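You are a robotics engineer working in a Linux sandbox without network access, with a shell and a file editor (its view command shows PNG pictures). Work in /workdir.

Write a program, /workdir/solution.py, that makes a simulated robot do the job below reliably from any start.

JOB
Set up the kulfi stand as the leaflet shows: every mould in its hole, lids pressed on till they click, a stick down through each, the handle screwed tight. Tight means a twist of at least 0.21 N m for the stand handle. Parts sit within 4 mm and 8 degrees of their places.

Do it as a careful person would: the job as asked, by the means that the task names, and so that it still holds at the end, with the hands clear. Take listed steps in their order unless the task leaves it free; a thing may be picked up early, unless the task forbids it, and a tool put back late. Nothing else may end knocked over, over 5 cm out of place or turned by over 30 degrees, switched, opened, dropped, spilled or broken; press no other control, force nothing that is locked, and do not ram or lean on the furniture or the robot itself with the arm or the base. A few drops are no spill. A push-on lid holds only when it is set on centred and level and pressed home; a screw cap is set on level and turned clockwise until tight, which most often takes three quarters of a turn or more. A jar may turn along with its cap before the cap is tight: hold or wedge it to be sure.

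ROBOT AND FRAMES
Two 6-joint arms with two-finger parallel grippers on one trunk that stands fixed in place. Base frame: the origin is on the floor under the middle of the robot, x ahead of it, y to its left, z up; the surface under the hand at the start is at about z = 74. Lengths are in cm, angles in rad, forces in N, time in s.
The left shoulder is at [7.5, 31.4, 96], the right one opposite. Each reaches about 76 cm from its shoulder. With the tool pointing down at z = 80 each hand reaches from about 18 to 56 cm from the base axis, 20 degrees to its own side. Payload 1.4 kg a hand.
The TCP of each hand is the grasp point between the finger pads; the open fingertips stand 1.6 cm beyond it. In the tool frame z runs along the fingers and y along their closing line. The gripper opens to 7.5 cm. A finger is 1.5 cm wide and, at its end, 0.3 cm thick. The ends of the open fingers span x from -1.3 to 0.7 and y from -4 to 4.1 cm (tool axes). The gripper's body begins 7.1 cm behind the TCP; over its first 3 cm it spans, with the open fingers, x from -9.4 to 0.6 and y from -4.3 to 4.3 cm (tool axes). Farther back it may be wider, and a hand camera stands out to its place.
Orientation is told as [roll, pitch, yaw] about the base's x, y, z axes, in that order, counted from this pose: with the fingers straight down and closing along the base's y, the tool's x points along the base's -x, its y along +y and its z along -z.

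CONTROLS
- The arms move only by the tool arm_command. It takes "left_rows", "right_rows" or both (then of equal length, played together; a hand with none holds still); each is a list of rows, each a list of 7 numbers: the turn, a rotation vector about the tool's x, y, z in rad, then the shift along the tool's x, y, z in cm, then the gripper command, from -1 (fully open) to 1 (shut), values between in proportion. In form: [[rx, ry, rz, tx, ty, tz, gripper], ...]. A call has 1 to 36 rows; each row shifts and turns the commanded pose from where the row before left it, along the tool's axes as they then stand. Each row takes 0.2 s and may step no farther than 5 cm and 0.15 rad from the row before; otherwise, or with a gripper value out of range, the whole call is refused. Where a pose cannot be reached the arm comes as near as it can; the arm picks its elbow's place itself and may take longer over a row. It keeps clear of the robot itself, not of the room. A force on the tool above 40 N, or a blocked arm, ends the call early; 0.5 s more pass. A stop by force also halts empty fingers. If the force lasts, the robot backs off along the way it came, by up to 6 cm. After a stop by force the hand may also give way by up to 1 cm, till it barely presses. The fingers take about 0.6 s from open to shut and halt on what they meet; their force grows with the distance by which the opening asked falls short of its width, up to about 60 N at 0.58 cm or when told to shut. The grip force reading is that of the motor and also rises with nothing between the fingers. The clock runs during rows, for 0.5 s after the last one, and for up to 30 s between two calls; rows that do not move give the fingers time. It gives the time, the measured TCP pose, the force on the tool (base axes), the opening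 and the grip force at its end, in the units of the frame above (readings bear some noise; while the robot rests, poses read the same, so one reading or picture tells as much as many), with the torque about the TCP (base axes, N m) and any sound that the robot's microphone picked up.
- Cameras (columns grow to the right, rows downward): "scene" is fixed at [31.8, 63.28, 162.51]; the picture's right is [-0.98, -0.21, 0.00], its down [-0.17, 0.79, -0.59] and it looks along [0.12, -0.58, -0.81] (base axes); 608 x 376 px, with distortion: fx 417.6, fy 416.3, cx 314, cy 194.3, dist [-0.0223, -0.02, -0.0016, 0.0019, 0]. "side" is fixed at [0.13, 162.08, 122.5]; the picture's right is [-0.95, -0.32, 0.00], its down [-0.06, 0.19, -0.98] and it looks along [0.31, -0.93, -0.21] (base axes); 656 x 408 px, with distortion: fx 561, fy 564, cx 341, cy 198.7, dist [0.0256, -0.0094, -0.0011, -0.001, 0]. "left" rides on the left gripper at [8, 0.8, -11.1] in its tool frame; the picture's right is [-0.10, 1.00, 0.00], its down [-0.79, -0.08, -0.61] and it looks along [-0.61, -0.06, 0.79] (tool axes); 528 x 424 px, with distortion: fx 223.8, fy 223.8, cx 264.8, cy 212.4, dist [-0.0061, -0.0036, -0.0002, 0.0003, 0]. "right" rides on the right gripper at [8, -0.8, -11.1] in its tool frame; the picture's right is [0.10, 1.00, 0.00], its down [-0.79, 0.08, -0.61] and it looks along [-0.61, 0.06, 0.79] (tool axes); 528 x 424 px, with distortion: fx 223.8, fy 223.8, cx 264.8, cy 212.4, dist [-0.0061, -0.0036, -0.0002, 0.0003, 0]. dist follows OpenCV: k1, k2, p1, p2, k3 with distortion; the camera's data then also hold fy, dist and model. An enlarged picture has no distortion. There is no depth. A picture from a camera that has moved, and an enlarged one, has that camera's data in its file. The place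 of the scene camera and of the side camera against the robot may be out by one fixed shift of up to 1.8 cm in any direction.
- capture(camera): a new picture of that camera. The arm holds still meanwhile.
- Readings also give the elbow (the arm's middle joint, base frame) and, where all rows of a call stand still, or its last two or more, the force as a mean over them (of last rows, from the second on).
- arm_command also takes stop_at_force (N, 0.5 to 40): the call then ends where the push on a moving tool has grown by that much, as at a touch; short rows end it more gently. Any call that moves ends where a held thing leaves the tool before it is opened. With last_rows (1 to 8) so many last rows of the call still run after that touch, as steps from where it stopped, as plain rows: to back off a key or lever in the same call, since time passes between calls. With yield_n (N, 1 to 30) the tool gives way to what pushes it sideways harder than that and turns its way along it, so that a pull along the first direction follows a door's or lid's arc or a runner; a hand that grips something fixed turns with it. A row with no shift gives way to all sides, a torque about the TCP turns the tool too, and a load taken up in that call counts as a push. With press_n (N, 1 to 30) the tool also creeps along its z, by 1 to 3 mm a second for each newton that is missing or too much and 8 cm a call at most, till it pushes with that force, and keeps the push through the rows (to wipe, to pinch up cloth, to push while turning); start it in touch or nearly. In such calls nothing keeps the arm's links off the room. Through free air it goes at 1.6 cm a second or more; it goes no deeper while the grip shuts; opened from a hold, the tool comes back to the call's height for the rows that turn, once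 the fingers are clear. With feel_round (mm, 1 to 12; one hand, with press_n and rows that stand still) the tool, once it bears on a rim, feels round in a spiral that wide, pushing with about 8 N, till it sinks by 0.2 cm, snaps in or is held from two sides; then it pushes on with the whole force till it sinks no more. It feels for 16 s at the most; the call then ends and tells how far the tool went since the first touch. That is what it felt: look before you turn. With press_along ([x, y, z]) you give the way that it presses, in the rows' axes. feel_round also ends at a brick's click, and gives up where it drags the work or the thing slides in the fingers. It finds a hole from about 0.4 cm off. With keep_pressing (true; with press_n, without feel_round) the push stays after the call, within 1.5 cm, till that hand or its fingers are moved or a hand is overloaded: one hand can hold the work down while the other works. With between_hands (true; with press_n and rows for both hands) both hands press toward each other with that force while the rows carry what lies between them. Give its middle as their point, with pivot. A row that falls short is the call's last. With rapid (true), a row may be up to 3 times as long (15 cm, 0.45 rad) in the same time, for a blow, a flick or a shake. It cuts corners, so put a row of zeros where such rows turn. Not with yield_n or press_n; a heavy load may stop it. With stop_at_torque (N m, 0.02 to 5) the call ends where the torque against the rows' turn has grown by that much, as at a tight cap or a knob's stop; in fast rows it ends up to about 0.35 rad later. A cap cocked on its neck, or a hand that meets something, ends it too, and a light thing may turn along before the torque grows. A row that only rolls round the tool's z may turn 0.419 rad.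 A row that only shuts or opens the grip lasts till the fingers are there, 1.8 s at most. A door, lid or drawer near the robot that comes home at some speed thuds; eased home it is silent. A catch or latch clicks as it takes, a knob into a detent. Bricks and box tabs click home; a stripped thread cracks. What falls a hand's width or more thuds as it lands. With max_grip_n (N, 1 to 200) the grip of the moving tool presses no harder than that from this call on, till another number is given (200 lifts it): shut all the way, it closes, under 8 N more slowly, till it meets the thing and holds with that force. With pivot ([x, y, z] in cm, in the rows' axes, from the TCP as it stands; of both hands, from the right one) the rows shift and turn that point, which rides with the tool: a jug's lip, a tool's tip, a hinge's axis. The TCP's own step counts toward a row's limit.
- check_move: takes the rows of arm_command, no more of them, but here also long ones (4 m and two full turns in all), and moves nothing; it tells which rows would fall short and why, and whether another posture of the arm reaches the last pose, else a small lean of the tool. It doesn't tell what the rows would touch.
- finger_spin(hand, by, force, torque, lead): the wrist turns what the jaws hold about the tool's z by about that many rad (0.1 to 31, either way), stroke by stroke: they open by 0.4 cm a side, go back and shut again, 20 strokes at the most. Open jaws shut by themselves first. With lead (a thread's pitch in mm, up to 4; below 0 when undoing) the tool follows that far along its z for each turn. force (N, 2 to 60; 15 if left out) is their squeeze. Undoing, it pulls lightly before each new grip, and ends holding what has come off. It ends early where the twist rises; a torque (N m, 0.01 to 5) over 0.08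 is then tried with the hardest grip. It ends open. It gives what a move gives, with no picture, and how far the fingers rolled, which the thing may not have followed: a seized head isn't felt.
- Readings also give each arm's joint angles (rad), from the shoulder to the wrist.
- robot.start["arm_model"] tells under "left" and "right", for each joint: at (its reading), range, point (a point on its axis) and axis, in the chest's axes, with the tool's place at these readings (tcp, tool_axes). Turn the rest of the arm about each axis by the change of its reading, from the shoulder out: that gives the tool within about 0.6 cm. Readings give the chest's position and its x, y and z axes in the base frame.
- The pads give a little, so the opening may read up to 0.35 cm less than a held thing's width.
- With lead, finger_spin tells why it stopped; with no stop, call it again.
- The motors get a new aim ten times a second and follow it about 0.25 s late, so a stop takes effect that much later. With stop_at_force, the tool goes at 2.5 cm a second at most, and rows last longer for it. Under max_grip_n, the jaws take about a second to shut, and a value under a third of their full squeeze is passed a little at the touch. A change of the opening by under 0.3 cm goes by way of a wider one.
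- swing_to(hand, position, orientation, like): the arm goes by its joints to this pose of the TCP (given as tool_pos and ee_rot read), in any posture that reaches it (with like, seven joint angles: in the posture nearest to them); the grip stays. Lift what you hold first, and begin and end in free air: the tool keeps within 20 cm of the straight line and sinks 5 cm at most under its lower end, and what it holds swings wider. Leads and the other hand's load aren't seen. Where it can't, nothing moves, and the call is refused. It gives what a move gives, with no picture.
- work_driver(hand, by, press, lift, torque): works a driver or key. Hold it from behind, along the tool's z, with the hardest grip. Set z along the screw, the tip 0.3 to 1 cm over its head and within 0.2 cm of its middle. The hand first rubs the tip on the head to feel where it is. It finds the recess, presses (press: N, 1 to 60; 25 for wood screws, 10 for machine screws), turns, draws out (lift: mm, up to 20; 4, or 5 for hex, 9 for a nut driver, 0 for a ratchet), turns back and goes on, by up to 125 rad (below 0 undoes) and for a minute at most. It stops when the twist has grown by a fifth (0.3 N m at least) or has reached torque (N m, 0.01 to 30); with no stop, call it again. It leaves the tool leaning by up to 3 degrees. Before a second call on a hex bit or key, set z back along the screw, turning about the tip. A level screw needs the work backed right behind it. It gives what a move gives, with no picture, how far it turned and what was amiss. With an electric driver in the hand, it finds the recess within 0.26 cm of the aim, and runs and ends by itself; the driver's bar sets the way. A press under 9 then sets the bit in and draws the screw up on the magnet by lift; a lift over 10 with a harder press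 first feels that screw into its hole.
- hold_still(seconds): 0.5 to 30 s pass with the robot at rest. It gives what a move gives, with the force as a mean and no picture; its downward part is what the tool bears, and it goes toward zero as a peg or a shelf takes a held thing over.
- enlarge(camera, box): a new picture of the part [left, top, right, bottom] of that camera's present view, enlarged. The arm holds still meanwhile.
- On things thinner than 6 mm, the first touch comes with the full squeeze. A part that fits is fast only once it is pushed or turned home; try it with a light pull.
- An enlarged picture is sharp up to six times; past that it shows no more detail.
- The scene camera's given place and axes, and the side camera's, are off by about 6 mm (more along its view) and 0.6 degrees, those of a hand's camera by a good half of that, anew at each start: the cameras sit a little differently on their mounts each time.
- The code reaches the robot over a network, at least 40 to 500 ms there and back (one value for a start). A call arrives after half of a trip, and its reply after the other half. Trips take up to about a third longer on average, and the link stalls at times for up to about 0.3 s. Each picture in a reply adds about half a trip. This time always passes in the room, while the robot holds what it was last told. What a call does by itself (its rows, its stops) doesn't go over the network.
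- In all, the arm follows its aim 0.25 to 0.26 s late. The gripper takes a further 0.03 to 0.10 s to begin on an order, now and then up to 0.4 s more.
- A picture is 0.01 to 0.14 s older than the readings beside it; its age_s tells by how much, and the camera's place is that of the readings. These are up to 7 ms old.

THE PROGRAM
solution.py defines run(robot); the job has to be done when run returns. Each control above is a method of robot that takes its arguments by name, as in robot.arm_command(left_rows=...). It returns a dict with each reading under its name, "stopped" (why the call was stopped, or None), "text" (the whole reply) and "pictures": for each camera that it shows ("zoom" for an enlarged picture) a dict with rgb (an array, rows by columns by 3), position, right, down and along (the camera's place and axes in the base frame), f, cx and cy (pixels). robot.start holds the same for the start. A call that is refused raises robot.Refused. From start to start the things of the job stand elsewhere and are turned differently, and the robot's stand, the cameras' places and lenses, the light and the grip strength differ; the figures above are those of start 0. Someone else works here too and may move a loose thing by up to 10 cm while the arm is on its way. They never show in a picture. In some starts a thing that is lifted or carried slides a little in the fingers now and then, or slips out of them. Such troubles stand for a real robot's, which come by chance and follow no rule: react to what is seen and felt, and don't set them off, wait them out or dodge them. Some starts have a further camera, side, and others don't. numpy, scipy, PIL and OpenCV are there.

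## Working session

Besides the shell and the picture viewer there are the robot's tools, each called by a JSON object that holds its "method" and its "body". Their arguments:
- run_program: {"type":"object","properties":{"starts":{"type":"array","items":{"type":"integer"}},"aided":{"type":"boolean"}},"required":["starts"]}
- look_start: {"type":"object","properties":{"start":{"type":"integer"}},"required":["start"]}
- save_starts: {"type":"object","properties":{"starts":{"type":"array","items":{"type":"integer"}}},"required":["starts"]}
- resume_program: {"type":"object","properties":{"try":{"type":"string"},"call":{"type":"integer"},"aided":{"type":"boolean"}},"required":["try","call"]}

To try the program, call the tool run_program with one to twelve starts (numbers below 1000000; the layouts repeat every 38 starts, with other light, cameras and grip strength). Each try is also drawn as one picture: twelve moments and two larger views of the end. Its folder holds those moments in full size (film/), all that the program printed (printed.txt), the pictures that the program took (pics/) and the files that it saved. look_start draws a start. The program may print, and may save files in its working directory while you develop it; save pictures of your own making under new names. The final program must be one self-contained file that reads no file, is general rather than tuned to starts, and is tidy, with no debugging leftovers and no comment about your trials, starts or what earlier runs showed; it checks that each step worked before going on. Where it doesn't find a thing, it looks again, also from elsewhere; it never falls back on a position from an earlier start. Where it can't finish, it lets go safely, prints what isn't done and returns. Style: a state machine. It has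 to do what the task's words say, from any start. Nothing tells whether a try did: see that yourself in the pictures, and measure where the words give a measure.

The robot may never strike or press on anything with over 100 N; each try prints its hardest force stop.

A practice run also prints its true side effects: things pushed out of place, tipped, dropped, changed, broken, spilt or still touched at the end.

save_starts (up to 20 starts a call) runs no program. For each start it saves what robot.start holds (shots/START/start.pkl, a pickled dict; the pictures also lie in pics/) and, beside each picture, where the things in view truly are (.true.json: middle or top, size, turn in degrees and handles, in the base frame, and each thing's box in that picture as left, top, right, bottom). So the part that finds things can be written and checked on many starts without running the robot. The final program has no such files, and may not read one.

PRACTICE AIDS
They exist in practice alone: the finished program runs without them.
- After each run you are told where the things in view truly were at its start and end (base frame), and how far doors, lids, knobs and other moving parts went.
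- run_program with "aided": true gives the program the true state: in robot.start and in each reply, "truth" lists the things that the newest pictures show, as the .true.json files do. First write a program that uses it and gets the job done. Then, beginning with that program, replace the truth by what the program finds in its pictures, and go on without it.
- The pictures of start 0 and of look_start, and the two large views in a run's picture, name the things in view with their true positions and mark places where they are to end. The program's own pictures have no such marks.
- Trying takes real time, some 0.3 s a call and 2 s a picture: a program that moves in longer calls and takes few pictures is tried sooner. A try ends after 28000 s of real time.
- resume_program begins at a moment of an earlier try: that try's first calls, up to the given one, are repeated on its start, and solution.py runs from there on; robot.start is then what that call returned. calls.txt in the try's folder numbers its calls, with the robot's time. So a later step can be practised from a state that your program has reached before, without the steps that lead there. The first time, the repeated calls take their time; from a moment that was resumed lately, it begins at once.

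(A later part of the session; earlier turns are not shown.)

{"method": "run_program", "body": {"starts": [115,3,7,11,14,18,22,25,29,33,36,20], "aided": true}}

```text
start 115: the program ran to its end; ended at 261 s after 108 calls; force stops 0; side effects: none; picture: runs/034_start115/film.png
truly, at the start (base frame, cm): kulfi stand middle [50.6, 6.5, 78.1], turned -93.0 degrees; holder plate middle [51.3, -28.1, 76.0], turned -82.0 degrees; kulfi mould middle [33.4, 39.2, 79.6], turned -88.0 degrees; kulfi mould middle [33.7, 31.0, 79.6], turned -88.0 degrees; kulfi mould middle [34.0, 22.8, 79.6], turned -88.0 degrees; kulfi mould middle [41.9, 39.5, 79.6], turned -88.0 degrees; kulfi mould middle [42.2, 31.3, 79.6], turned -88.0 degrees; kulfi mould middle [42.5, 23.1, 79.6], turned -88.0 degrees; bamboo stick middle [51.1, 41.8, 81.7], turned -88.0 degrees; bamboo stick middle [51.7, 37.7, 81.7], turned -88.0 degrees; bamboo stick middle [51.6, 33.7, 81.7], turned -88.0 degrees; bamboo stick middle [51.8, 29.7, 81.7], turned -88.0 degrees; bamboo stick middle [52.0, 25.7, 81.7], turned -88.0 degrees; bamboo stick middle [51.9, 21.8, 81.7], turned -88.0 degrees; mould lid middle [35.8, -8.6, 76.2], turned -96.0 degrees; mould lid middle [34.9, -16.4, 76.2], turned -96.0 degrees
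truly, at the end (base frame, cm): kulfi stand middle [37.3, 6.0, 78.1], turned -98.0 degrees; holder plate middle [37.3, 6.1, 80.0], turned -32.0 degrees; kulfi mould middle [33.4, 39.2, 79.6], turned -88.0 degrees; kulfi mould middle [33.7, 31.0, 79.6], turned -88.0 degrees; kulfi mould middle [34.0, 22.8, 79.6], turned -88.0 degrees; kulfi mould middle [41.9, 39.5, 79.6], turned -88.0 degrees; kulfi mould middle [42.2, 31.3, 79.6], turned -88.0 degrees; kulfi mould middle [42.5, 23.1, 79.6], turned -88.0 degrees; bamboo stick middle [51.1, 41.8, 81.7], turned -88.0 degrees; bamboo stick middle [51.7, 37.7, 81.7], turned -88.0 degrees; bamboo stick middle [51.6, 33.7, 81.7], turned -88.0 degrees; bamboo stick middle [51.8, 29.7, 81.7], turned -88.0 degrees; bamboo stick middle [52.0, 25.7, 81.7], turned -88.0 degrees; bamboo stick middle [51.9, 21.8, 81.7], turned -88.0 degrees; mould lid middle [35.8, -8.6, 76.2], turned -96.0 degrees; mould lid middle [34.9, -16.4, 76.2], turned -96.0 degrees
pick: the stand is not where it should be
aim: the plate slipped out of the right hand
PLATE SEATED

start 3: the program ran to its end; ended at 202 s after 68 calls; force stops 0; side effects: kulfi holder is still touched; picture: runs/034_start3/film.png
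truly, at the start (base frame, cm): kulfi stand middle [49.7, 7.1, 78.1], turned -97.0 degrees; holder plate middle [51.3, -26.3, 76.0], turned -73.0 degrees; kulfi mould middle [35.3, 40.3, 79.6], turned -88.0 degrees; kulfi mould middle [35.5, 32.1, 79.6], turned -88.0 degrees; kulfi mould middle [35.8, 23.9, 79.6], turned -88.0 degrees; kulfi mould middle [43.8, 40.5, 79.6], turned -88.0 degrees; kulfi mould middle [44.0, 32.3, 79.6], turned -88.0 degrees; kulfi mould middle [44.3, 24.1, 79.6], turned -88.0 degrees; bamboo stick middle [53.0, 42.8, 81.7], turned -88.0 degrees; bamboo stick middle [53.4, 38.6, 81.7], turned -88.0 degrees; bamboo stick middle [53.5, 34.6, 81.7], turned -88.0 degrees; bamboo stick middle [53.6, 30.6, 81.7], turned -88.0 degrees; bamboo stick middle [53.5, 26.6, 81.7], turned -88.0 degrees; bamboo stick middle [53.6, 22.8, 81.7], turned -88.0 degrees; mould lid middle [32.8, -9.6, 76.2], turned -87.0 degrees; mould lid middle [33.3, -17.4, 76.2], turned -87.0 degrees
truly, at the end (base frame, cm): kulfi stand middle [35.1, 7.5, 78.1], turned -98.0 degrees; holder plate middle [37.9, 5.3, 84.5], turned -38.0 degrees; kulfi mould middle [35.3, 40.3, 79.6], turned -88.0 degrees; kulfi mould middle [35.5, 32.1, 79.6], turned -88.0 degrees; kulfi mould middle [35.8, 23.9, 79.6], turned -88.0 degrees; kulfi mould middle [43.8, 40.5, 79.6], turned -88.0 degrees; kulfi mould middle [44.0, 32.3, 79.6], turned -88.0 degrees; kulfi mould middle [44.3, 24.1, 79.6], turned -88.0 degrees; bamboo stick middle [53.0, 42.8, 81.7], turned -88.0 degrees; bamboo stick middle [53.4, 38.6, 81.7], turned -88.0 degrees; bamboo stick middle [53.5, 34.6, 81.7], turned -88.0 degrees; bamboo stick middle [53.6, 30.6, 81.7], turned -88.0 degrees; bamboo stick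 middle [53.5, 26.6, 81.7], turned -88.0 degrees; bamboo stick middle [53.6, 22.8, 81.7], turned -88.0 degrees; mould lid middle [32.8, -9.6, 76.2], turned -87.0 degrees; mould lid middle [33.3, -17.4, 76.2], turned -87.0 degrees
aim: the plate slipped out of the right hand
aim: the stand is not where it was
            ~~~~~~~~^^^^^^^
  File "solution.py", line 2062, in step
    return _step(self, state)
  File "solution.py", line 1499, in step
    return getattr(self, state)()
           ~~~~~~~~~~~~~~~~~~~~^^
  File "solution.py", line 1847, in find_stand
    if regain(world, world.pictures([hand]), self.assembly(), 12.0):
       ~~~~~~^^^^^^^^^^^^^^^^^^^^^^^^^^^^^^^^^^^^^^^^^^^^^^^^^^^^^^
  File "solution.py", line 1097, in regain
    log('   regain', round(_, 2), pose.p, turn_of(pose.R), mean_support(group))
                     ~~~~~^^^^^^
TypeError: type str doesn't define __round__ method

start 7: the program ran to its end; ended at 193 s after 80 calls; force stops 0; side effects: none; picture: runs/034_start7/film.png
truly, at the start (base frame, cm): kulfi stand middle [47.9, 7.6, 78.1], turned -86.0 degrees; holder plate middle [52.3, -25.3, 76.0], turned -76.0 degrees; kulfi mould middle [36.5, 40.2, 79.6], turned -90.0 degrees; kulfi mould middle [36.5, 32.0, 79.6], turned -90.0 degrees; kulfi mould middle [36.5, 23.8, 79.6], turned -90.0 degrees; kulfi mould middle [45.0, 40.2, 79.6], turned -90.0 degrees; kulfi mould middle [45.0, 32.0, 79.6], turned -90.0 degrees; kulfi mould middle [45.0, 23.8, 79.6], turned -90.0 degrees; bamboo stick middle [54.3, 42.2, 81.7], turned -90.0 degrees; bamboo stick middle [54.7, 38.0, 81.7], turned -90.0 degrees; bamboo stick middle [54.5, 34.0, 81.7], turned -90.0 degrees; bamboo stick middle [54.5, 30.0, 81.7],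 turned -90.0 degrees; bamboo stick middle [54.3, 26.0, 81.7], turned -90.0 degrees; bamboo stick middle [54.3, 22.2, 81.7], turned -90.0 degrees; mould lid middle [34.7, -7.8, 76.2], turned -90.0 degrees; mould lid middle [34.7, -15.6, 76.2], turned -90.0 degrees
truly, at the end (base frame, cm): kulfi stand middle [38.4, 6.8, 78.1], turned -86.0 degrees; holder plate middle [38.4, 6.8, 80.0], turned -25.0 degrees; kulfi mould middle [36.5, 40.2, 79.6], turned -90.0 degrees; kulfi mould middle [36.5, 32.0, 79.6], turned -90.0 degrees; kulfi mould middle [36.5, 23.8, 79.6], turned -90.0 degrees; kulfi mould middle [45.0, 40.2, 79.6], turned -90.0 degrees; kulfi mould middle [45.0, 32.0, 79.6], turned -90.0 degrees; kulfi mould middle [45.0, 23.8, 79.6], turned -90.0 degrees; bamboo stick middle [54.3, 42.2, 81.7], turned -90.0 degrees; bamboo stick middle [54.7, 38.0, 81.7], turned -90.0 degrees; bamboo stick middle [54.5, 34.0, 81.7], turned -90.0 degrees; bamboo stick middle [54.5, 30.0, 81.7], turned -90.0 degrees; bamboo stick middle [54.3, 26.0, 81.7], turned -90.0 degrees; bamboo stick middle [54.3, 22.2, 81.7], turned -90.0 degrees; mould lid middle [34.7, -7.8, 76.2], turned -90.0 degrees; mould lid middle [34.7, -15.6, 76.2], turned -90.0 degrees
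aim: the plate slipped out of the right hand
PLATE SEATED

start 11: the program ran to its end; ended at 228 s after 80 calls; force stops 0; side effects: none; picture: runs/034_start11/film.png
truly, at the start (base frame, cm): kulfi stand middle [51.4, 5.5, 78.1], turned -89.0 degrees; holder plate middle [52.1, -27.9, 76.0], turned -72.0 degrees; kulfi mould middle [36.5, 40.2, 79.6], turned -90.0 degrees; kulfi mould middle [36.5, 32.0, 79.6], turned -90.0 degrees; kulfi mould middle [36.5, 23.8, 79.6], turned -90.0 degrees; kulfi mould middle [45.0, 40.2, 79.6], turned -90.0 degrees; kulfi mould middle [45.0, 32.0, 79.6], turned -90.0 degrees; kulfi mould middle [45.0, 23.8, 79.6], turned -90.0 degrees; bamboo stick middle [54.3, 42.2, 81.7], turned -90.0 degrees; bamboo stick middle [54.7, 38.0, 81.7], turned -90.0 degrees; bamboo stick middle [54.5, 34.0, 81.7], turned -90.0 degrees; bamboo stick middle [54.5, 30.0, 81.7], turned -90.0 degrees; bamboo stick middle [54.3, 26.0, 81.7], turned -90.0 degrees; bamboo stick middle [54.3, 22.2, 81.7], turned -90.0 degrees; mould lid middle [33.4, -11.5, 76.2], turned -86.0 degrees; mould lid middle [34.0, -19.3, 76.2], turned -86.0 degrees
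truly, at the end (base frame, cm): kulfi stand middle [36.5, 5.1, 78.1], turned -90.0 degrees; holder plate middle [36.6, 5.2, 80.0], turned -107.0 degrees; kulfi mould middle [36.5, 40.2, 79.6], turned -90.0 degrees; kulfi mould middle [36.5, 32.0, 79.6], turned -90.0 degrees; kulfi mould middle [36.5, 23.8, 79.6], turned -90.0 degrees; kulfi mould middle [45.0, 40.2, 79.6], turned -90.0 degrees; kulfi mould middle [45.0, 32.0, 79.6], turned -90.0 degrees; kulfi mould middle [45.0, 23.8, 79.6], turned -90.0 degrees; bamboo stick middle [54.3, 42.2, 81.7], turned -90.0 degrees; bamboo stick middle [54.7, 38.0, 81.7], turned -90.0 degrees; bamboo stick middle [54.5, 34.0, 81.7], turned -90.0 degrees; bamboo stick middle [54.5, 30.0, 81.7], turned -90.0 degrees; bamboo stick middle [54.3, 26.0, 81.7], turned -90.0 degrees; bamboo stick middle [54.3, 22.2, 81.7], turned -90.0 degrees; mould lid middle [33.4, -11.5, 76.2], turned -86.0 degrees; mould lid middle [34.0, -19.3, 76.2], turned -86.0 degrees
aim: the plate slipped out of the right hand
PLATE SEATED

start 14: the program ran to its end; ended at 204 s after 94 calls; force stops 0; side effects: none; picture: runs/034_start14/film.png
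truly, at the start (base frame, cm): kulfi stand middle [46.5, 7.4, 78.1], turned -87.0 degrees; holder plate middle [51.2, -26.2, 76.0], turned -80.0 degrees; kulfi mould middle [36.5, 40.2, 79.6], turned -90.0 degrees; kulfi mould middle [36.5, 32.0, 79.6], turned -90.0 degrees; kulfi mould middle [36.5, 23.8, 79.6], turned -90.0 degrees; kulfi mould middle [45.0, 40.2, 79.6], turned -90.0 degrees; kulfi mould middle [45.0, 32.0, 79.6], turned -90.0 degrees; kulfi mould middle [45.0, 23.8, 79.6], turned -90.0 degrees; bamboo stick middle [54.3, 42.2, 81.7], turned -90.0 degrees; bamboo stick middle [54.7, 38.0, 81.7], turned -90.0 degrees; bamboo stick middle [54.5, 34.0, 81.7], turned -90.0 degrees; bamboo stick middle [54.5, 30.0, 81.7], turned -90.0 degrees; bamboo stick middle [54.3, 26.0, 81.7], turned -90.0 degrees; bamboo stick middle [54.3, 22.2, 81.7], turned -90.0 degrees; mould lid middle [35.0, -7.3, 76.2], turned -94.0 degrees; mould lid middle [34.4, -15.1, 76.2], turned -94.0 degrees
truly, at the end (base frame, cm): kulfi stand middle [38.4, 7.5, 78.1], turned -86.0 degrees; holder plate middle [38.4, 7.6, 80.0], turned -22.0 degrees; kulfi mould middle [36.5, 40.2, 79.6], turned -90.0 degrees; kulfi mould middle [36.5, 32.0, 79.6], turned -90.0 degrees; kulfi mould middle [36.5, 23.8, 79.6], turned -90.0 degrees; kulfi mould middle [45.0, 40.2, 79.6], turned -90.0 degrees; kulfi mould middle [45.0, 32.0, 79.6], turned -90.0 degrees; kulfi mould middle [45.0, 23.8, 79.6], turned -90.0 degrees; bamboo stick middle [54.3, 42.2, 81.7], turned -90.0 degrees; bamboo stick middle [54.7, 38.0, 81.7], turned -90.0 degrees; bamboo stick middle [54.5, 34.0, 81.7], turned -90.0 degrees; bamboo stick middle [54.5, 30.0, 81.7], turned -90.0 degrees; bamboo stick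 middle [54.3, 26.0, 81.7], turned -90.0 degrees; bamboo stick middle [54.3, 22.2, 81.7], turned -90.0 degrees; mould lid middle [35.0, -7.3, 76.2], turned -94.0 degrees; mould lid middle [34.4, -15.1, 76.2], turned -94.0 degrees
aim: the plate slipped out of the right hand
aim: the plate does not come to rest over its place
PLATE SEATED

start 18: the program ran to its end; ended at 281 s after 91 calls; force stops 0; side effects: kulfi holder is still touched; picture: runs/034_start18/film.png
truly, at the start (base frame, cm): kulfi stand middle [46.1, 8.5, 78.1], turned -92.0 degrees; holder plate middle [55.3, -25.9, 76.0], turned -66.0 degrees; kulfi mould middle [36.6, 40.6, 79.6], turned -89.0 degrees; kulfi mould middle [36.8, 32.4, 79.6], turned -89.0 degrees; kulfi mould middle [37.1, 24.2, 79.6], turned -89.0 degrees; kulfi mould middle [45.1, 40.8, 79.6], turned -89.0 degrees; kulfi mould middle [45.3, 32.6, 79.6], turned -89.0 degrees; kulfi mould middle [45.6, 24.4, 79.6], turned -89.0 degrees; bamboo stick middle [54.4, 43.0, 81.7], turned -89.0 degrees; bamboo stick middle [54.9, 38.8, 81.7], turned -89.0 degrees; bamboo stick middle [54.8, 34.8, 81.7], turned -89.0 degrees; bamboo stick middle [54.9, 30.8, 81.7], turned -89.0 degrees; bamboo stick middle [54.8, 26.8, 81.7], turned -89.0 degrees; bamboo stick middle [54.9, 23.0, 81.7], turned -89.0 degrees; mould lid middle [35.1, -11.4, 76.2], turned -80.0 degrees; mould lid middle [36.4, -19.1, 76.2], turned -80.0 degrees
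truly, at the end (base frame, cm): kulfi stand middle [37.1, 5.9, 78.1], turned -95.0 degrees; holder plate middle [37.3, 6.0, 84.0], turned -39.0 degrees; kulfi mould middle [36.6, 40.6, 79.6], turned -89.0 degrees; kulfi mould middle [36.8, 32.4, 79.6], turned -89.0 degrees; kulfi mould middle [37.1, 24.2, 79.6], turned -89.0 degrees; kulfi mould middle [45.1, 40.8, 79.6], turned -89.0 degrees; kulfi mould middle [45.3, 32.6, 79.6], turned -89.0 degrees; kulfi mould middle [45.6, 24.4, 79.6], turned -89.0 degrees; bamboo stick middle [54.4, 43.0, 81.7], turned -89.0 degrees; bamboo stick middle [54.9, 38.8, 81.7], turned -89.0 degrees; bamboo stick middle [54.8, 34.8, 81.7], turned -89.0 degrees; bamboo stick middle [54.9, 30.8, 81.7], turned -89.0 degrees; bamboo stick middle [54.8, 26.8, 81.7], turned -89.0 degrees; bamboo stick middle [54.9, 23.0, 81.7], turned -89.0 degrees; mould lid middle [35.1, -11.4, 76.2], turned -80.0 degrees; mould lid middle [36.4, -19.1, 76.2], turned -80.0 degrees
pick: the stand is not where it should be
aim: the plate slipped out of the right hand
aim: the stand is not where it was
            ~~~~~~~~^^^^^^^
  File "solution.py", line 2062, in step
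    return _step(self, state)
  File "solution.py", line 1499, in step
    return getattr(self, state)()
           ~~~~~~~~~~~~~~~~~~~~^^
  File "solution.py", line 1847, in find_stand
    if regain(world, world.pictures([hand]), self.assembly(), 12.0):
       ~~~~~~^^^^^^^^^^^^^^^^^^^^^^^^^^^^^^^^^^^^^^^^^^^^^^^^^^^^^^
  File "solution.py", line 1097, in regain
    log('   regain', round(_, 2), pose.p, turn_of(pose.R), mean_support(group))
                     ~~~~~^^^^^^
TypeError: type str doesn't define __round__ method

start 22: the program ran to its end; ended at 204 s after 104 calls; force stops 0; side effects: none; picture: runs/034_start22/film.png
truly, at the start (base frame, cm): kulfi stand middle [49.8, 7.7, 78.1], turned -91.0 degrees; holder plate middle [50.1, -27.1, 76.0], turned -76.0 degrees; kulfi mould middle [34.1, 40.7, 79.6], turned -94.0 degrees; kulfi mould middle [33.6, 32.6, 79.6], turned -94.0 degrees; kulfi mould middle [33.1, 24.4, 79.6], turned -94.0 degrees; kulfi mould middle [42.6, 40.2, 79.6], turned -94.0 degrees; kulfi mould middle [42.1, 32.0, 79.6], turned -94.0 degrees; kulfi mould middle [41.6, 23.8, 79.6], turned -94.0 degrees; bamboo stick middle [52.0, 41.6, 81.7], turned -94.0 degrees; bamboo stick middle [52.1, 37.5, 81.7], turned -94.0 degrees; bamboo stick middle [51.7, 33.4, 81.7], turned -94.0 degrees; bamboo stick middle [51.6, 29.4, 81.7], turned -94.0 degrees; bamboo stick middle [51.0, 25.4, 81.7], turned -94.0 degrees; bamboo stick middle [50.8, 21.6, 81.7], turned -94.0 degrees; mould lid middle [32.8, -9.2, 76.2], turned -90.0 degrees; mould lid middle [32.7, -17.0, 76.2], turned -90.0 degrees
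truly, at the end (base frame, cm): kulfi stand middle [37.0, 6.7, 78.1], turned -94.0 degrees; holder plate middle [37.1, 6.6, 80.0], turned -28.0 degrees; kulfi mould middle [34.1, 40.7, 79.6], turned -94.0 degrees; kulfi mould middle [33.6, 32.6, 79.6], turned -94.0 degrees; kulfi mould middle [33.1, 24.4, 79.6], turned -94.0 degrees; kulfi mould middle [42.6, 40.2, 79.6], turned -94.0 degrees; kulfi mould middle [42.1, 32.0, 79.6], turned -94.0 degrees; kulfi mould middle [41.6, 23.8, 79.6], turned -94.0 degrees; bamboo stick middle [52.0, 41.6, 81.7], turned -94.0 degrees; bamboo stick middle [52.1, 37.5, 81.7], turned -94.0 degrees; bamboo stick middle [51.7, 33.4, 81.7], turned -94.0 degrees; bamboo stick middle [51.6, 29.4, 81.7], turned -94.0 degrees; bamboo stick middle [51.0, 25.4, 81.7], turned -94.0 degrees; bamboo stick middle [50.8, 21.6, 81.7], turned -94.0 degrees; mould lid middle [32.8, -9.2, 76.2], turned -90.0 degrees; mould lid middle [32.7, -17.0, 76.2], turned -90.0 degrees
aim: the plate slipped out of the right hand
aim: the plate does not come to rest over its place
insert: the plate has caught on something
PLATE SEATED

start 25: the program ran to its end; ended at 283 s after 114 calls; force stops 0; side effects: none; picture: runs/034_start25/film.png
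truly, at the start (base frame, cm): kulfi stand middle [49.7, 2.7, 78.1], turned -89.0 degrees; holder plate middle [56.3, -29.3, 76.0], turned -75.0 degrees; kulfi mould middle [36.5, 40.2, 79.6], turned -90.0 degrees; kulfi mould middle [36.5, 32.0, 79.6], turned -90.0 degrees; kulfi mould middle [36.5, 23.8, 79.6], turned -90.0 degrees; kulfi mould middle [45.0, 40.2, 79.6], turned -90.0 degrees; kulfi mould middle [45.0, 32.0, 79.6], turned -90.0 degrees; kulfi mould middle [45.0, 23.8, 79.6], turned -90.0 degrees; bamboo stick middle [54.3, 42.2, 81.7], turned -90.0 degrees; bamboo stick middle [54.7, 38.0, 81.7], turned -90.0 degrees; bamboo stick middle [54.5, 34.0, 81.7], turned -90.0 degrees; bamboo stick middle [54.5, 30.0, 81.7], turned -90.0 degrees; bamboo stick middle [54.3, 26.0, 81.7], turned -90.0 degrees; bamboo stick middle [54.3, 22.2, 81.7], turned -90.0 degrees; mould lid middle [38.7, -11.7, 76.2], turned -89.0 degrees; mould lid middle [38.7, -19.5, 76.2], turned -89.0 degrees
truly, at the end (base frame, cm): kulfi stand middle [38.9, 5.0, 78.1], turned -82.0 degrees; holder plate middle [39.0, 5.0, 80.0], turned -98.0 degrees; kulfi mould middle [36.5, 40.2, 79.6], turned -90.0 degrees; kulfi mould middle [36.5, 32.0, 79.6], turned -90.0 degrees; kulfi mould middle [36.5, 23.8, 79.6], turned -90.0 degrees; kulfi mould middle [45.0, 40.2, 79.6], turned -90.0 degrees; kulfi mould middle [45.0, 32.0, 79.6], turned -90.0 degrees; kulfi mould middle [45.0, 23.8, 79.6], turned -90.0 degrees; bamboo stick middle [54.3, 42.2, 81.7], turned -90.0 degrees; bamboo stick middle [54.7, 38.0, 81.7], turned -90.0 degrees; bamboo stick middle [54.5, 34.0, 81.7], turned -90.0 degrees; bamboo stick middle [54.5, 30.0, 81.7], turned -90.0 degrees; bamboo stick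 middle [54.3, 26.0, 81.7], turned -90.0 degrees; bamboo stick middle [54.3, 22.2, 81.7], turned -90.0 degrees; mould lid middle [38.7, -11.7, 76.2], turned -89.0 degrees; mould lid middle [38.7, -19.5, 76.2], turned -89.0 degrees
set_down_stand: the stand slipped out of the left hand
aim: the plate slipped out of the right hand
PLATE SEATED

start 29: the program ran to its end; ended at 200 s after 82 calls; force stops 0; side effects: none; picture: runs/034_start29/film.png
truly, at the start (base frame, cm): kulfi stand middle [46.9, 5.0, 78.1], turned -92.0 degrees; holder plate middle [53.4, -27.2, 76.0], turned -75.0 degrees; kulfi mould middle [34.8, 39.2, 79.6], turned -86.0 degrees; kulfi mould middle [35.3, 31.0, 79.6], turned -86.0 degrees; kulfi mould middle [35.9, 22.8, 79.6], turned -86.0 degrees; kulfi mould middle [43.2, 39.8, 79.6], turned -86.0 degrees; kulfi mould middle [43.8, 31.6, 79.6], turned -86.0 degrees; kulfi mould middle [44.4, 23.4, 79.6], turned -86.0 degrees; bamboo stick middle [52.4, 42.4, 81.7], turned -86.0 degrees; bamboo stick middle [52.9, 38.3, 81.7], turned -86.0 degrees; bamboo stick middle [53.1, 34.3, 81.7], turned -86.0 degrees; bamboo stick middle [53.4, 30.3, 81.7], turned -86.0 degrees; bamboo stick middle [53.5, 26.2, 81.7], turned -86.0 degrees; bamboo stick middle [53.8, 22.4, 81.7], turned -86.0 degrees; mould lid middle [35.6, -9.8, 76.2], turned -89.0 degrees; mould lid middle [35.7, -17.6, 76.2], turned -89.0 degrees
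truly, at the end (base frame, cm): kulfi stand middle [38.9, 5.3, 78.1], turned -92.0 degrees; holder plate middle [39.0, 5.4, 80.0], turned -25.0 degrees; kulfi mould middle [34.8, 39.2, 79.6], turned -86.0 degrees; kulfi mould middle [35.3, 31.0, 79.6], turned -86.0 degrees; kulfi mould middle [35.9, 22.8, 79.6], turned -86.0 degrees; kulfi mould middle [43.2, 39.8, 79.6], turned -86.0 degrees; kulfi mould middle [43.8, 31.6, 79.6], turned -86.0 degrees; kulfi mould middle [44.4, 23.4, 79.6], turned -86.0 degrees; bamboo stick middle [52.4, 42.4, 81.7], turned -86.0 degrees; bamboo stick middle [52.9, 38.3, 81.7], turned -86.0 degrees; bamboo stick middle [53.1, 34.3, 81.7], turned -86.0 degrees; bamboo stick middle [53.4, 30.3, 81.7], turned -86.0 degrees; bamboo stick middle [53.5, 26.2, 81.7], turned -86.0 degrees; bamboo stick middle [53.8, 22.4, 81.7], turned -86.0 degrees; mould lid middle [35.6, -9.8, 76.2], turned -89.0 degrees; mould lid middle [35.7, -17.6, 76.2], turned -89.0 degrees
aim: the plate slipped out of the right hand
PLATE SEATED

start 33: the program ran to its end; ended at 200 s after 84 calls; force stops 0; side effects: none; picture: runs/034_start33/film.png
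truly, at the start (base frame, cm): kulfi stand middle [51.4, 7.3, 78.1], turned -93.0 degrees; holder plate middle [51.3, -24.9, 76.0], turned -76.0 degrees; kulfi mould middle [34.4, 40.3, 79.6], turned -88.0 degrees; kulfi mould middle [34.7, 32.2, 79.6], turned -88.0 degrees; kulfi mould middle [35.0, 24.0, 79.6], turned -88.0 degrees; kulfi mould middle [42.9, 40.6, 79.6], turned -88.0 degrees; kulfi mould middle [43.2, 32.4, 79.6], turned -88.0 degrees; kulfi mould middle [43.5, 24.3, 79.6], turned -88.0 degrees; bamboo stick middle [52.1, 42.9, 81.7], turned -88.0 degrees; bamboo stick middle [52.6, 38.8, 81.7], turned -88.0 degrees; bamboo stick middle [52.6, 34.8, 81.7], turned -88.0 degrees; bamboo stick middle [52.8, 30.8, 81.7], turned -88.0 degrees; bamboo stick middle [52.7, 26.7, 81.7], turned -88.0 degrees; bamboo stick middle [52.8, 22.9, 81.7], turned -88.0 degrees; mould lid middle [33.8, -7.3, 76.2], turned -90.0 degrees; mould lid middle [33.8, -15.1, 76.2], turned -90.0 degrees
truly, at the end (base frame, cm): kulfi stand middle [37.3, 7.3, 78.1], turned -94.0 degrees; holder plate middle [37.3, 7.3, 80.0], turned -120.0 degrees; kulfi mould middle [34.4, 40.3, 79.6], turned -88.0 degrees; kulfi mould middle [34.7, 32.2, 79.6], turned -88.0 degrees; kulfi mould middle [35.0, 24.0, 79.6], turned -88.0 degrees; kulfi mould middle [42.9, 40.6, 79.6], turned -88.0 degrees; kulfi mould middle [43.2, 32.4, 79.6], turned -88.0 degrees; kulfi mould middle [43.5, 24.3, 79.6], turned -88.0 degrees; bamboo stick middle [52.1, 42.9, 81.7], turned -88.0 degrees; bamboo stick middle [52.6, 38.8, 81.7], turned -88.0 degrees; bamboo stick middle [52.6, 34.8, 81.7], turned -88.0 degrees; bamboo stick middle [52.8, 30.8, 81.7], turned -88.0 degrees; bamboo stick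 middle [52.7, 26.7, 81.7], turned -88.0 degrees; bamboo stick middle [52.8, 22.9, 81.7], turned -88.0 degrees; mould lid middle [33.0, -7.8, 76.2], turned -89.0 degrees; mould lid middle [33.8, -15.1, 76.2], turned -90.0 degrees
aim: the plate slipped out of the right hand
PLATE SEATED

start 36: the program ran to its end; ended at 219 s after 82 calls; force stops 0; side effects: none; picture: runs/034_start36/film.png
truly, at the start (base frame, cm): kulfi stand middle [46.9, 7.6, 78.1], turned -91.0 degrees; holder plate middle [54.5, -25.8, 76.0], turned -70.0 degrees; kulfi mould middle [36.0, 41.2, 79.6], turned -91.0 degrees; kulfi mould middle [35.8, 33.0, 79.6], turned -91.0 degrees; kulfi mould middle [35.6, 24.8, 79.6], turned -91.0 degrees; kulfi mould middle [44.5, 41.0, 79.6], turned -91.0 degrees; kulfi mould middle [44.3, 32.8, 79.6], turned -91.0 degrees; kulfi mould middle [44.1, 24.6, 79.6], turned -91.0 degrees; bamboo stick middle [53.9, 42.7, 81.7], turned -91.0 degrees; bamboo stick middle [54.0, 38.6, 81.7], turned -91.0 degrees; bamboo stick middle [53.9, 34.6, 81.7], turned -91.0 degrees; bamboo stick middle [53.8, 30.6, 81.7], turned -91.0 degrees; bamboo stick middle [53.5, 26.6, 81.7], turned -91.0 degrees; bamboo stick middle [53.4, 22.7, 81.7], turned -91.0 degrees; mould lid middle [35.2, -10.1, 76.2], turned -84.0 degrees; mould lid middle [36.0, -17.8, 76.2], turned -84.0 degrees
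truly, at the end (base frame, cm): kulfi stand middle [38.5, 6.0, 78.1], turned -91.0 degrees; holder plate middle [38.5, 6.0, 80.0], turned -26.0 degrees; kulfi mould middle [36.0, 41.2, 79.6], turned -91.0 degrees; kulfi mould middle [35.8, 33.0, 79.6], turned -91.0 degrees; kulfi mould middle [35.6, 24.8, 79.6], turned -91.0 degrees; kulfi mould middle [44.5, 41.0, 79.6], turned -91.0 degrees; kulfi mould middle [44.3, 32.8, 79.6], turned -91.0 degrees; kulfi mould middle [44.1, 24.6, 79.6], turned -91.0 degrees; bamboo stick middle [53.9, 42.7, 81.7], turned -91.0 degrees; bamboo stick middle [54.0, 38.6, 81.7], turned -91.0 degrees; bamboo stick middle [53.9, 34.6, 81.7], turned -91.0 degrees; bamboo stick middle [53.8, 30.6, 81.7], turned -91.0 degrees; bamboo stick middle [53.5, 26.6, 81.7], turned -91.0 degrees; bamboo stick middle [53.4, 22.7, 81.7], turned -91.0 degrees; mould lid middle [35.2, -10.1, 76.2], turned -84.0 degrees; mould lid middle [36.0, -17.8, 76.2], turned -84.0 degrees
aim: the plate slipped out of the right hand
PLATE SEATED

start 20: the program ran to its end; ended at 207 s after 85 calls; force stops 0; side effects: none; picture: runs/034_start20/film.png
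truly, at the start (base frame, cm): kulfi stand middle [46.2, 7.9, 78.1], turned -96.0 degrees; holder plate middle [51.5, -27.3, 76.0], turned -84.0 degrees; kulfi mould middle [36.5, 40.2, 79.6], turned -90.0 degrees; kulfi mould middle [36.5, 32.0, 79.6], turned -90.0 degrees; kulfi mould middle [36.5, 23.8, 79.6], turned -90.0 degrees; kulfi mould middle [45.0, 40.2, 79.6], turned -90.0 degrees; kulfi mould middle [45.0, 32.0, 79.6], turned -90.0 degrees; kulfi mould middle [45.0, 23.8, 79.6], turned -90.0 degrees; bamboo stick middle [54.3, 42.2, 81.7], turned -90.0 degrees; bamboo stick middle [54.7, 38.0, 81.7], turned -90.0 degrees; bamboo stick middle [54.5, 34.0, 81.7], turned -90.0 degrees; bamboo stick middle [54.5, 30.0, 81.7], turned -90.0 degrees; bamboo stick middle [54.3, 26.0, 81.7], turned -90.0 degrees; bamboo stick middle [54.3, 22.2, 81.7], turned -90.0 degrees; mould lid middle [36.4, -7.4, 76.2], turned -98.0 degrees; mould lid middle [35.4, -15.1, 76.2], turned -98.0 degrees
truly, at the end (base frame, cm): kulfi stand middle [39.7, 7.3, 78.1], turned -97.0 degrees; holder plate middle [39.7, 7.4, 80.0], turned -93.0 degrees; kulfi mould middle [36.5, 40.2, 79.6], turned -90.0 degrees; kulfi mould middle [36.5, 32.0, 79.6], turned -90.0 degrees; kulfi mould middle [36.5, 23.8, 79.6], turned -90.0 degrees; kulfi mould middle [45.0, 40.2, 79.6], turned -90.0 degrees; kulfi mould middle [45.0, 32.0, 79.6], turned -90.0 degrees; kulfi mould middle [45.0, 23.8, 79.6], turned -90.0 degrees; bamboo stick middle [54.3, 42.2, 81.7], turned -90.0 degrees; bamboo stick middle [54.7, 38.0, 81.7], turned -90.0 degrees; bamboo stick middle [54.5, 34.0, 81.7], turned -90.0 degrees; bamboo stick middle [54.5, 30.0, 81.7], turned -90.0 degrees; bamboo stick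 middle [54.3, 26.0, 81.7], turned -90.0 degrees; bamboo stick middle [54.3, 22.2, 81.7], turned -90.0 degrees; mould lid middle [36.4, -7.4, 76.2], turned -98.0 degrees; mould lid middle [35.4, -15.1, 76.2], turned -98.0 degrees
aim: the plate slipped out of the right hand
PLATE SEATED
```

```bash
cd /workdir; git status >/dev/null 2>&1; grep -n "def rests" src/*.py; for s in 115 3 7 11 14 18 22 25 29 33 36 20; do echo "== $s"; grep -E "DEV DROP|found|choose fallen|TROUBLE" runs/034_start$s/log.txt | cut -c1-170; done
```

```text
src/b_shapes.py:191:def rests(kind):
== 115
  20   67.5 TROUBLE pick the stand is not where it should be
  63  170.7 DEV DROP plate 9 18
  63  170.7 TROUBLE aim the plate slipped out of the right hand
  77  193.8 found plate 0.98 [ 48.15 -10.26  78.06] [-0.01 -0.06  1.  ] 
== 3
  39  116.3 DEV DROP plate 13 17
  39  116.3 TROUBLE aim the plate slipped out of the right hand
  53  142.0 found plate 0.88 [40.57  3.63 75.8 ] [-0. -0.  1.] 
  64  194.9 TROUBLE aim the stand is not where it was
== 7
  39  104.9 DEV DROP plate 6 18
  39  104.9 TROUBLE aim the plate slipped out of the right hand
  53  127.6 found plate 0.99 [ 50.55 -16.11  77.09] [ 0.01 -0.13  0.99] 
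== 11
  39  123.5 DEV DROP plate 9 18
  39  123.5 TROUBLE aim the plate slipped out of the right hand
  53  151.7 found plate 0.97 [47.64 -8.36 77.58] [-0.07  0.31  0.95] 
  53  151.7 choose fallen plate [47.7  -8.61 76.82] [-0.07  0.31  0.95] right 0 1.0 [ 0. 15.  0.]
== 14
  39  107.3 DEV DROP plate 10 19
  39  107.3 TROUBLE aim the plate slipped out of the right hand
  53  130.5 found plate 0.97 [46.69 -8.05 77.87] [-0.05  0.12  0.99] 
  72  178.5 TROUBLE aim the plate does not come to rest over its place
== 18
  20   73.5 TROUBLE pick the stand is not where it should be
  63  194.2 DEV DROP plate 15 19
  63  194.2 TROUBLE aim the plate slipped out of the right hand
  77  220.9 found plate 0.86 [41.7   2.1  75.79] [-0. -0.  1.] 
  87  273.5 TROUBLE aim the stand is not where it was
== 22
  39  104.3 DEV DROP plate 5 19
  39  104.3 TROUBLE aim the plate slipped out of the right hand
  53  126.7 found plate 0.99 [ 48.54 -19.5   76.74] [-0.   -0.09  1.  ] 
  70  172.2 TROUBLE aim the plate does not come to rest over its place
  88  190.7 TROUBLE insert the plate has caught on something
== 25
  26   79.3 TROUBLE set_down_stand the stand slipped out of the left hand
  69  185.8 DEV DROP plate 9 19
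  69  185.8 TROUBLE aim the plate slipped out of the right hand
  83  209.1 found plate 0.97 [51.47 -9.3  77.6 ] [-0.01  0.32  0.95] 
  83  209.1 choose fallen plate [51.47 -9.55 76.84] [-0.01  0.32  0.95] right 0 1.0 [ 0. 15.  0.]
== 29
  39  107.8 DEV DROP plate 7 19
  39  107.8 TROUBLE aim the plate slipped out of the right hand
  53  131.0 found plate 0.99 [ 50.92 -24.69  76.04] [-0. -0.  1.] 
== 33
  41  107.9 DEV DROP plate 12 18
  41  107.9 TROUBLE aim the plate slipped out of the right hand
  55  130.1 found plate 0.93 [42.49 -1.01 76.82] [-0.1   0.16  0.98] 
  55  130.1 choose fallen plate [42.57 -1.14 76.04] [-0.1   0.16  0.98] right 0 1.0 [ 0. 15.  0.]
== 36
  40  118.3 DEV DROP plate 4 17
  40  118.3 TROUBLE aim the plate slipped out of the right hand
  54  144.8 found plate 0.99 [ 52.45 -20.02  76.04] [-0. -0.  1.] 
== 20
  40  108.8 DEV DROP plate 10 18
  40  108.8 TROUBLE aim the plate slipped out of the right hand
  54  132.3 found plate 0.96 [48.23 -7.2  77.8 ] [0.04 0.34 0.94] 
  54  132.3 choose fallen plate [48.19 -7.47 77.04] [0.04 0.34 0.94] right 0 1.0 [ 0. 30.  0.]
```

```bash
cd /workdir; for s in 3 18; do echo "=========== $s"; sed -n '/DEV DROP/,$p' runs/034_start$s/log.txt | grep -v "   again" | cut -c1-200 | head -70; done
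```

```text
=========== 3
  39  116.3 DEV DROP plate 13 17
  39  116.3    SLIP plate [38.4   3.65 84.87] 0.0 2.31
  39  116.3 TROUBLE aim the plate slipped out of the right hand
  39  116.3 == STATE recover
  42  120.0 == STATE search
  47  126.2    still [34.66 40.63 75.21] 0.78 39
  47  126.2    still [34.95 32.38 75.19] 0.65 64
  47  126.2    still [35.21 24.12 75.22] 0.79 198
  47  126.2    still [43.77 24.4  75.2 ] 0.71 78
  47  126.2    still [43.51 32.66 75.2 ] 0.78 77
  47  126.2    still [43.24 40.95 75.21] 0.81 29
  50  134.6    still [34.66 40.64 75.21] 0.0 0
  50  134.6    still [34.95 32.38 75.19] 0.0 0
  50  134.6    still [35.21 24.13 75.21] 0.0 0
  50  134.6    still [43.76 24.41 75.2 ] 0.56 47
  50  134.6    still [43.5  32.66 75.2 ] 0.44 15
  50  134.6    still [43.23 40.95 75.2 ] 0.0 0
  53  142.0    still [34.66 40.64 75.21] 0.58 16
  53  142.0    still [34.95 32.38 75.19] 0.56 17
  53  142.0    still [35.2  24.13 75.22] 0.44 45
  53  142.0    still [43.76 24.41 75.2 ] 0.51 44
  53  142.0    still [43.5  32.66 75.2 ] 0.53 21
  53  142.0    still [43.24 40.95 75.2 ] 0.62 20
  53  142.0    hunches [38.4   3.65 75.  ] 2.72 2.64 2.60 2.31 1.78 1.70 1.63 1.59 1.58 1.57 1.55 1.55
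  53  142.0 found plate 0.88 [40.57  3.63 75.8 ] [-0. -0.  1.] 
  53  142.0 == STATE choose
  53  142.0 choose plate [40.57  3.63 75.  ] left [14. 20. 26. 32.]
  53  142.0    stance 0.1 -0.71 [ 0.65  0.79  1.57  0.54  1.55 -0.01] 1.57
  53  142.0 == STATE pick
  56  184.1       guess (0.15, 0.0, 0.0, 0.0) 0.804 [40.54  3.64 75.04]
  56  184.1    look ['left'] plate 0.80 group 0.00 lid:0.83 lid:0.79 lid:0.71 lid:0.79 wid:0.93 sta:0.50 han:0.25 pla:0.80
  57  186.3      settle [-0.27 -0.03 -0.3 ] [0. 0. 0. 0. 0. 0.]
  58  187.3      settle [-0.13  0.05 -0.2 ] [ 3.15  3.4   2.3  -1.15  0.33 -1.15]
  59  188.3      settle [-0.02  0.06 -0.09] [ 4.09  5.8   3.56 -1.62  1.56  1.23]
  60  190.7    grip plate 2.24 36.4
  61  192.6 == STATE aim
  61  192.6    stance 0.1 -1.0 [ 0.65  0.54  1.8   0.55  1.55 -0.01] 6.32
  64  194.9       guess (0.15, 0.15, 0.03, 0.0) 0.032 [37.34  5.52 83.77]
  64  194.9       guess (0.6, 0.6, 0.12, 0.0) 0.123 [37.68  5.27 83.72]
  64  194.9       guess (0.25, 0.35, 0.05, np.float64(0.8)) 0.057 [37.35  5.57 82.89]
  64  194.9    look ['left', 'right'] plate 0.03 group 0.00 lid:0.66 lid:0.82 lid:0.79 lid:0.82 wid:0.92 sta:0.00 han:0.97 nar:0.62 mou:0.73 mou:0.57 mou:0.76 sti:0.49 sti:0.63 pla:0.03
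  64  194.9 TROUBLE aim the stand is not where it was
  64  194.9 == STATE find_stand
  68  201.5 Traceback (most recent call last):
  File "solution.py", line 2033, in run
    state = job.step(state) if hasattr(job, 'step') else getattr(job, state)()
            ~~~~~~~~^^^^^^^
  File "solution.py", line 2062, in step
    return _step(self, state)
  File "solution.py", line 1499, in step
    return getattr(self, state)()
           ~~~~~~~~~~~~~~~~~~~~^^
  File "solution.py", line 1847, in find_stand
    if regain(world, world.pictures([hand]), self.assembly(), 12.0):
       ~~~~~~^^^^^^^^^^^^^^^^^^^^^^^^^^^^^^^^^^^^^^^^^^^^^^^^^^^^^^
  File "solution.py", line 1097, in regain
    log('   regain', round(_, 2), pose.p, turn_of(pose.R), mean_support(group))
                     ~~~~~^^^^^^
TypeError: type str doesn't define __round__ method

=========== 18
  63  194.2 DEV DROP plate 15 19
  63  194.2    SLIP plate [38.9   2.47 84.72] 0.0 2.25
  63  194.2 TROUBLE aim the plate slipped out of the right hand
  63  194.2 == STATE recover
  66  198.1 == STATE search
  71  204.4    still [44.67 24.1  75.22] 0.69 88
  71  204.4    still [35.99 32.24 75.2 ] 0.73 55
  71  204.4    still [36.11 23.97 75.22] 0.81 166
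  71  204.4    still [35.85 40.51 75.21] 0.78 38
  71  204.4    still [44.57 32.4  75.21] 0.68 62
  71  204.4    still [44.44 40.69 75.2 ] 0.89 29
  74  213.3    still [44.67 24.11 75.22] 0.56 44
  74  213.3    still [35.99 32.25 75.2 ] 0.0 0
  74  213.3    still [36.11 23.97 75.22] 0.0 0
  74  213.3    still [35.85 40.52 75.21] 0.0 0
  74  213.3    still [44.57 32.4  75.21] 0.24 10
  74  213.3    still [44.44 40.7  75.2 ] 0.0 0
  77  220.9    still [44.67 24.11 75.22] 0.59 41
  77  220.9    still [35.99 32.25 75.2 ] 0.69 16
  77  220.9    still [36.11 23.97 75.23] 0.44 42
  77  220.9    still [35.85 40.52 75.21] 0.65 16
  77  220.9    still [44.57 32.4  75.21] 0.52 21
  77  220.9    still [44.45 40.7  75.2 ] 0.71 18
  77  220.9    hunches [38.9   2.47 75.  ] 2.62 2.58 2.56 2.46 1.73 1.70 1.64 1.64 1.61 1.51 1.47 1.47
  77  220.9 found plate 0.86 [41.7   2.1  75.79] [-0. -0.  1.] 
  77  220.9 == STATE choose
  77  220.9 choose plate [41.7   2.11 74.99] left [14. 20. 26. 32.]
  77  220.9    stance 0.1 -0.71 [0.68 0.8  1.53 0.49 1.59 0.  ] 1.89
  77  220.9 == STATE pick
  80  263.6       guess (0.15, 0.0, 0.0, 0.0) 0.793 [41.67  2.12 75.02]
  80  263.6    look ['left'] plate 0.79 group 0.00 lid:0.85 lid:0.84 lid:0.83 lid:0.85 lid:0.75 lid:0.81 wid:0.95 han:0.49 sta:0.31 pla:0.79
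  81  265.9      settle [-0.09 -0.05 -0.3 ] [0. 0. 0. 0. 0. 0.]
  82  266.9      settle [ 0.05 -0.03 -0.01] [ 2.81  5.58 -1.8  -0.7   3.6   1.4 ]
  83  269.3    grip plate 2.3 34.3
  84  271.1 == STATE aim
  84  271.1    stance 0.1 -1.0 [0.7  0.54 1.8  0.48 1.59 0.01] 6.16
  87  273.5       guess (0.15, 0.15, 0.03, 0.0) 0.08 [36.81  4.99 83.55]
  87  273.5       guess (0.6, 0.6, 0.12, 0.0) 0.088 [36.86  4.86 83.62]
  87  273.5       guess (0.25, 0.35, 0.05, np.float64(0.8)) 0.019 [36.61  5.22 82.74]
  87  273.5    look ['left', 'right'] plate 0.08 group 0.18 lid:0.86 lid:0.71 lid:0.62 lid:0.71 wid:0.89 nar:0.64 mou:0.79 mou:0.80 mou:0.48 mou:0.70 sti:0.36 sti:0.69 sta:0.18 pla:0.08
  87  273.5 TROUBLE aim the stand is not where it was
  87  273.5 == STATE find_stand
  91  280.5 Traceback (most recent call last):
  File "solution.py", line 2033, in run
    state = job.step(state) if hasattr(job, 'step') else getattr(job, state)()
            ~~~~~~~~^^^^^^^
  File "solution.py", line 2062, in step
    return _step(self, state)
  File "solution.py", line 1499, in step
    return getattr(self, state)()
           ~~~~~~~~~~~~~~~~~~~~^^
  File "solution.py", line 1847, in find_stand
    if regain(world, world.pictures([hand]), self.assembly(), 12.0):
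       ~~~~~~^^^^^^^^^^^^^^^^^^^^^^^^^^^^^^^^^^^^^^^^^^^^^^^^^^^^^^
  File "solution.py", line 1097, in regain
    log('   regain', round(_, 2), pose.p, turn_of(pose.R), mean_support(group))
                     ~~~~~^^^^^^
TypeError: type str doesn't define __round__ method
```

```bash
cd /workdir; ls runs/034_start3/ov runs/034_start18/ov | tr '\n' ' '; python - <<'E'
import cv2,numpy as np,glob
rows=[]
for s,ns in ((3,(56,64)),(18,(80,87))):
    ims=[cv2.imread('/workdir/runs/034_start%d/ov/%04d.jpg'%(s,n)) for n in ns]
    rows.append(np.hstack(ims))
cv2.imwrite('/tmp/o.png',np.vstack(rows))
E
grep -E "^ *[0-9]+ +[0-9.]+ stand " runs/034_start3/log.txt runs/034_start18/log.txt
```

```text
runs/034_start18/ov: 0002.jpg 0004.jpg 0006.jpg 0008.jpg 0011.jpg 0013.jpg 0015.jpg 0017.jpg 0020.jpg 0025.jpg 0027.jpg 0029.jpg 0031.jpg 0034.jpg 0036.jpg 0038.jpg 0040.jpg 0043.jpg 0049.jpg 0053.jpg 0056.jpg 0071.jpg 0074.jpg 0077.jpg 0080.jpg 0087.jpg 0091.jpg  runs/034_start3/ov: 0002.jpg 0004.jpg 0006.jpg 0008.jpg 0011.jpg 0013.jpg 0015.jpg 0017.jpg 0020.jpg 0026.jpg 0030.jpg 0033.jpg 0047.jpg 0050.jpg 0053.jpg 0056.jpg 0064.jpg 0068.jpg runs/034_start3/log.txt:  30   89.8 stand [36.55  6.27 73.99] [37.    5.79 74.  ]
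runs/034_start18/log.txt:  53  164.9 stand [36.91  4.79 73.99] [37.39  4.37 74.  ]
```

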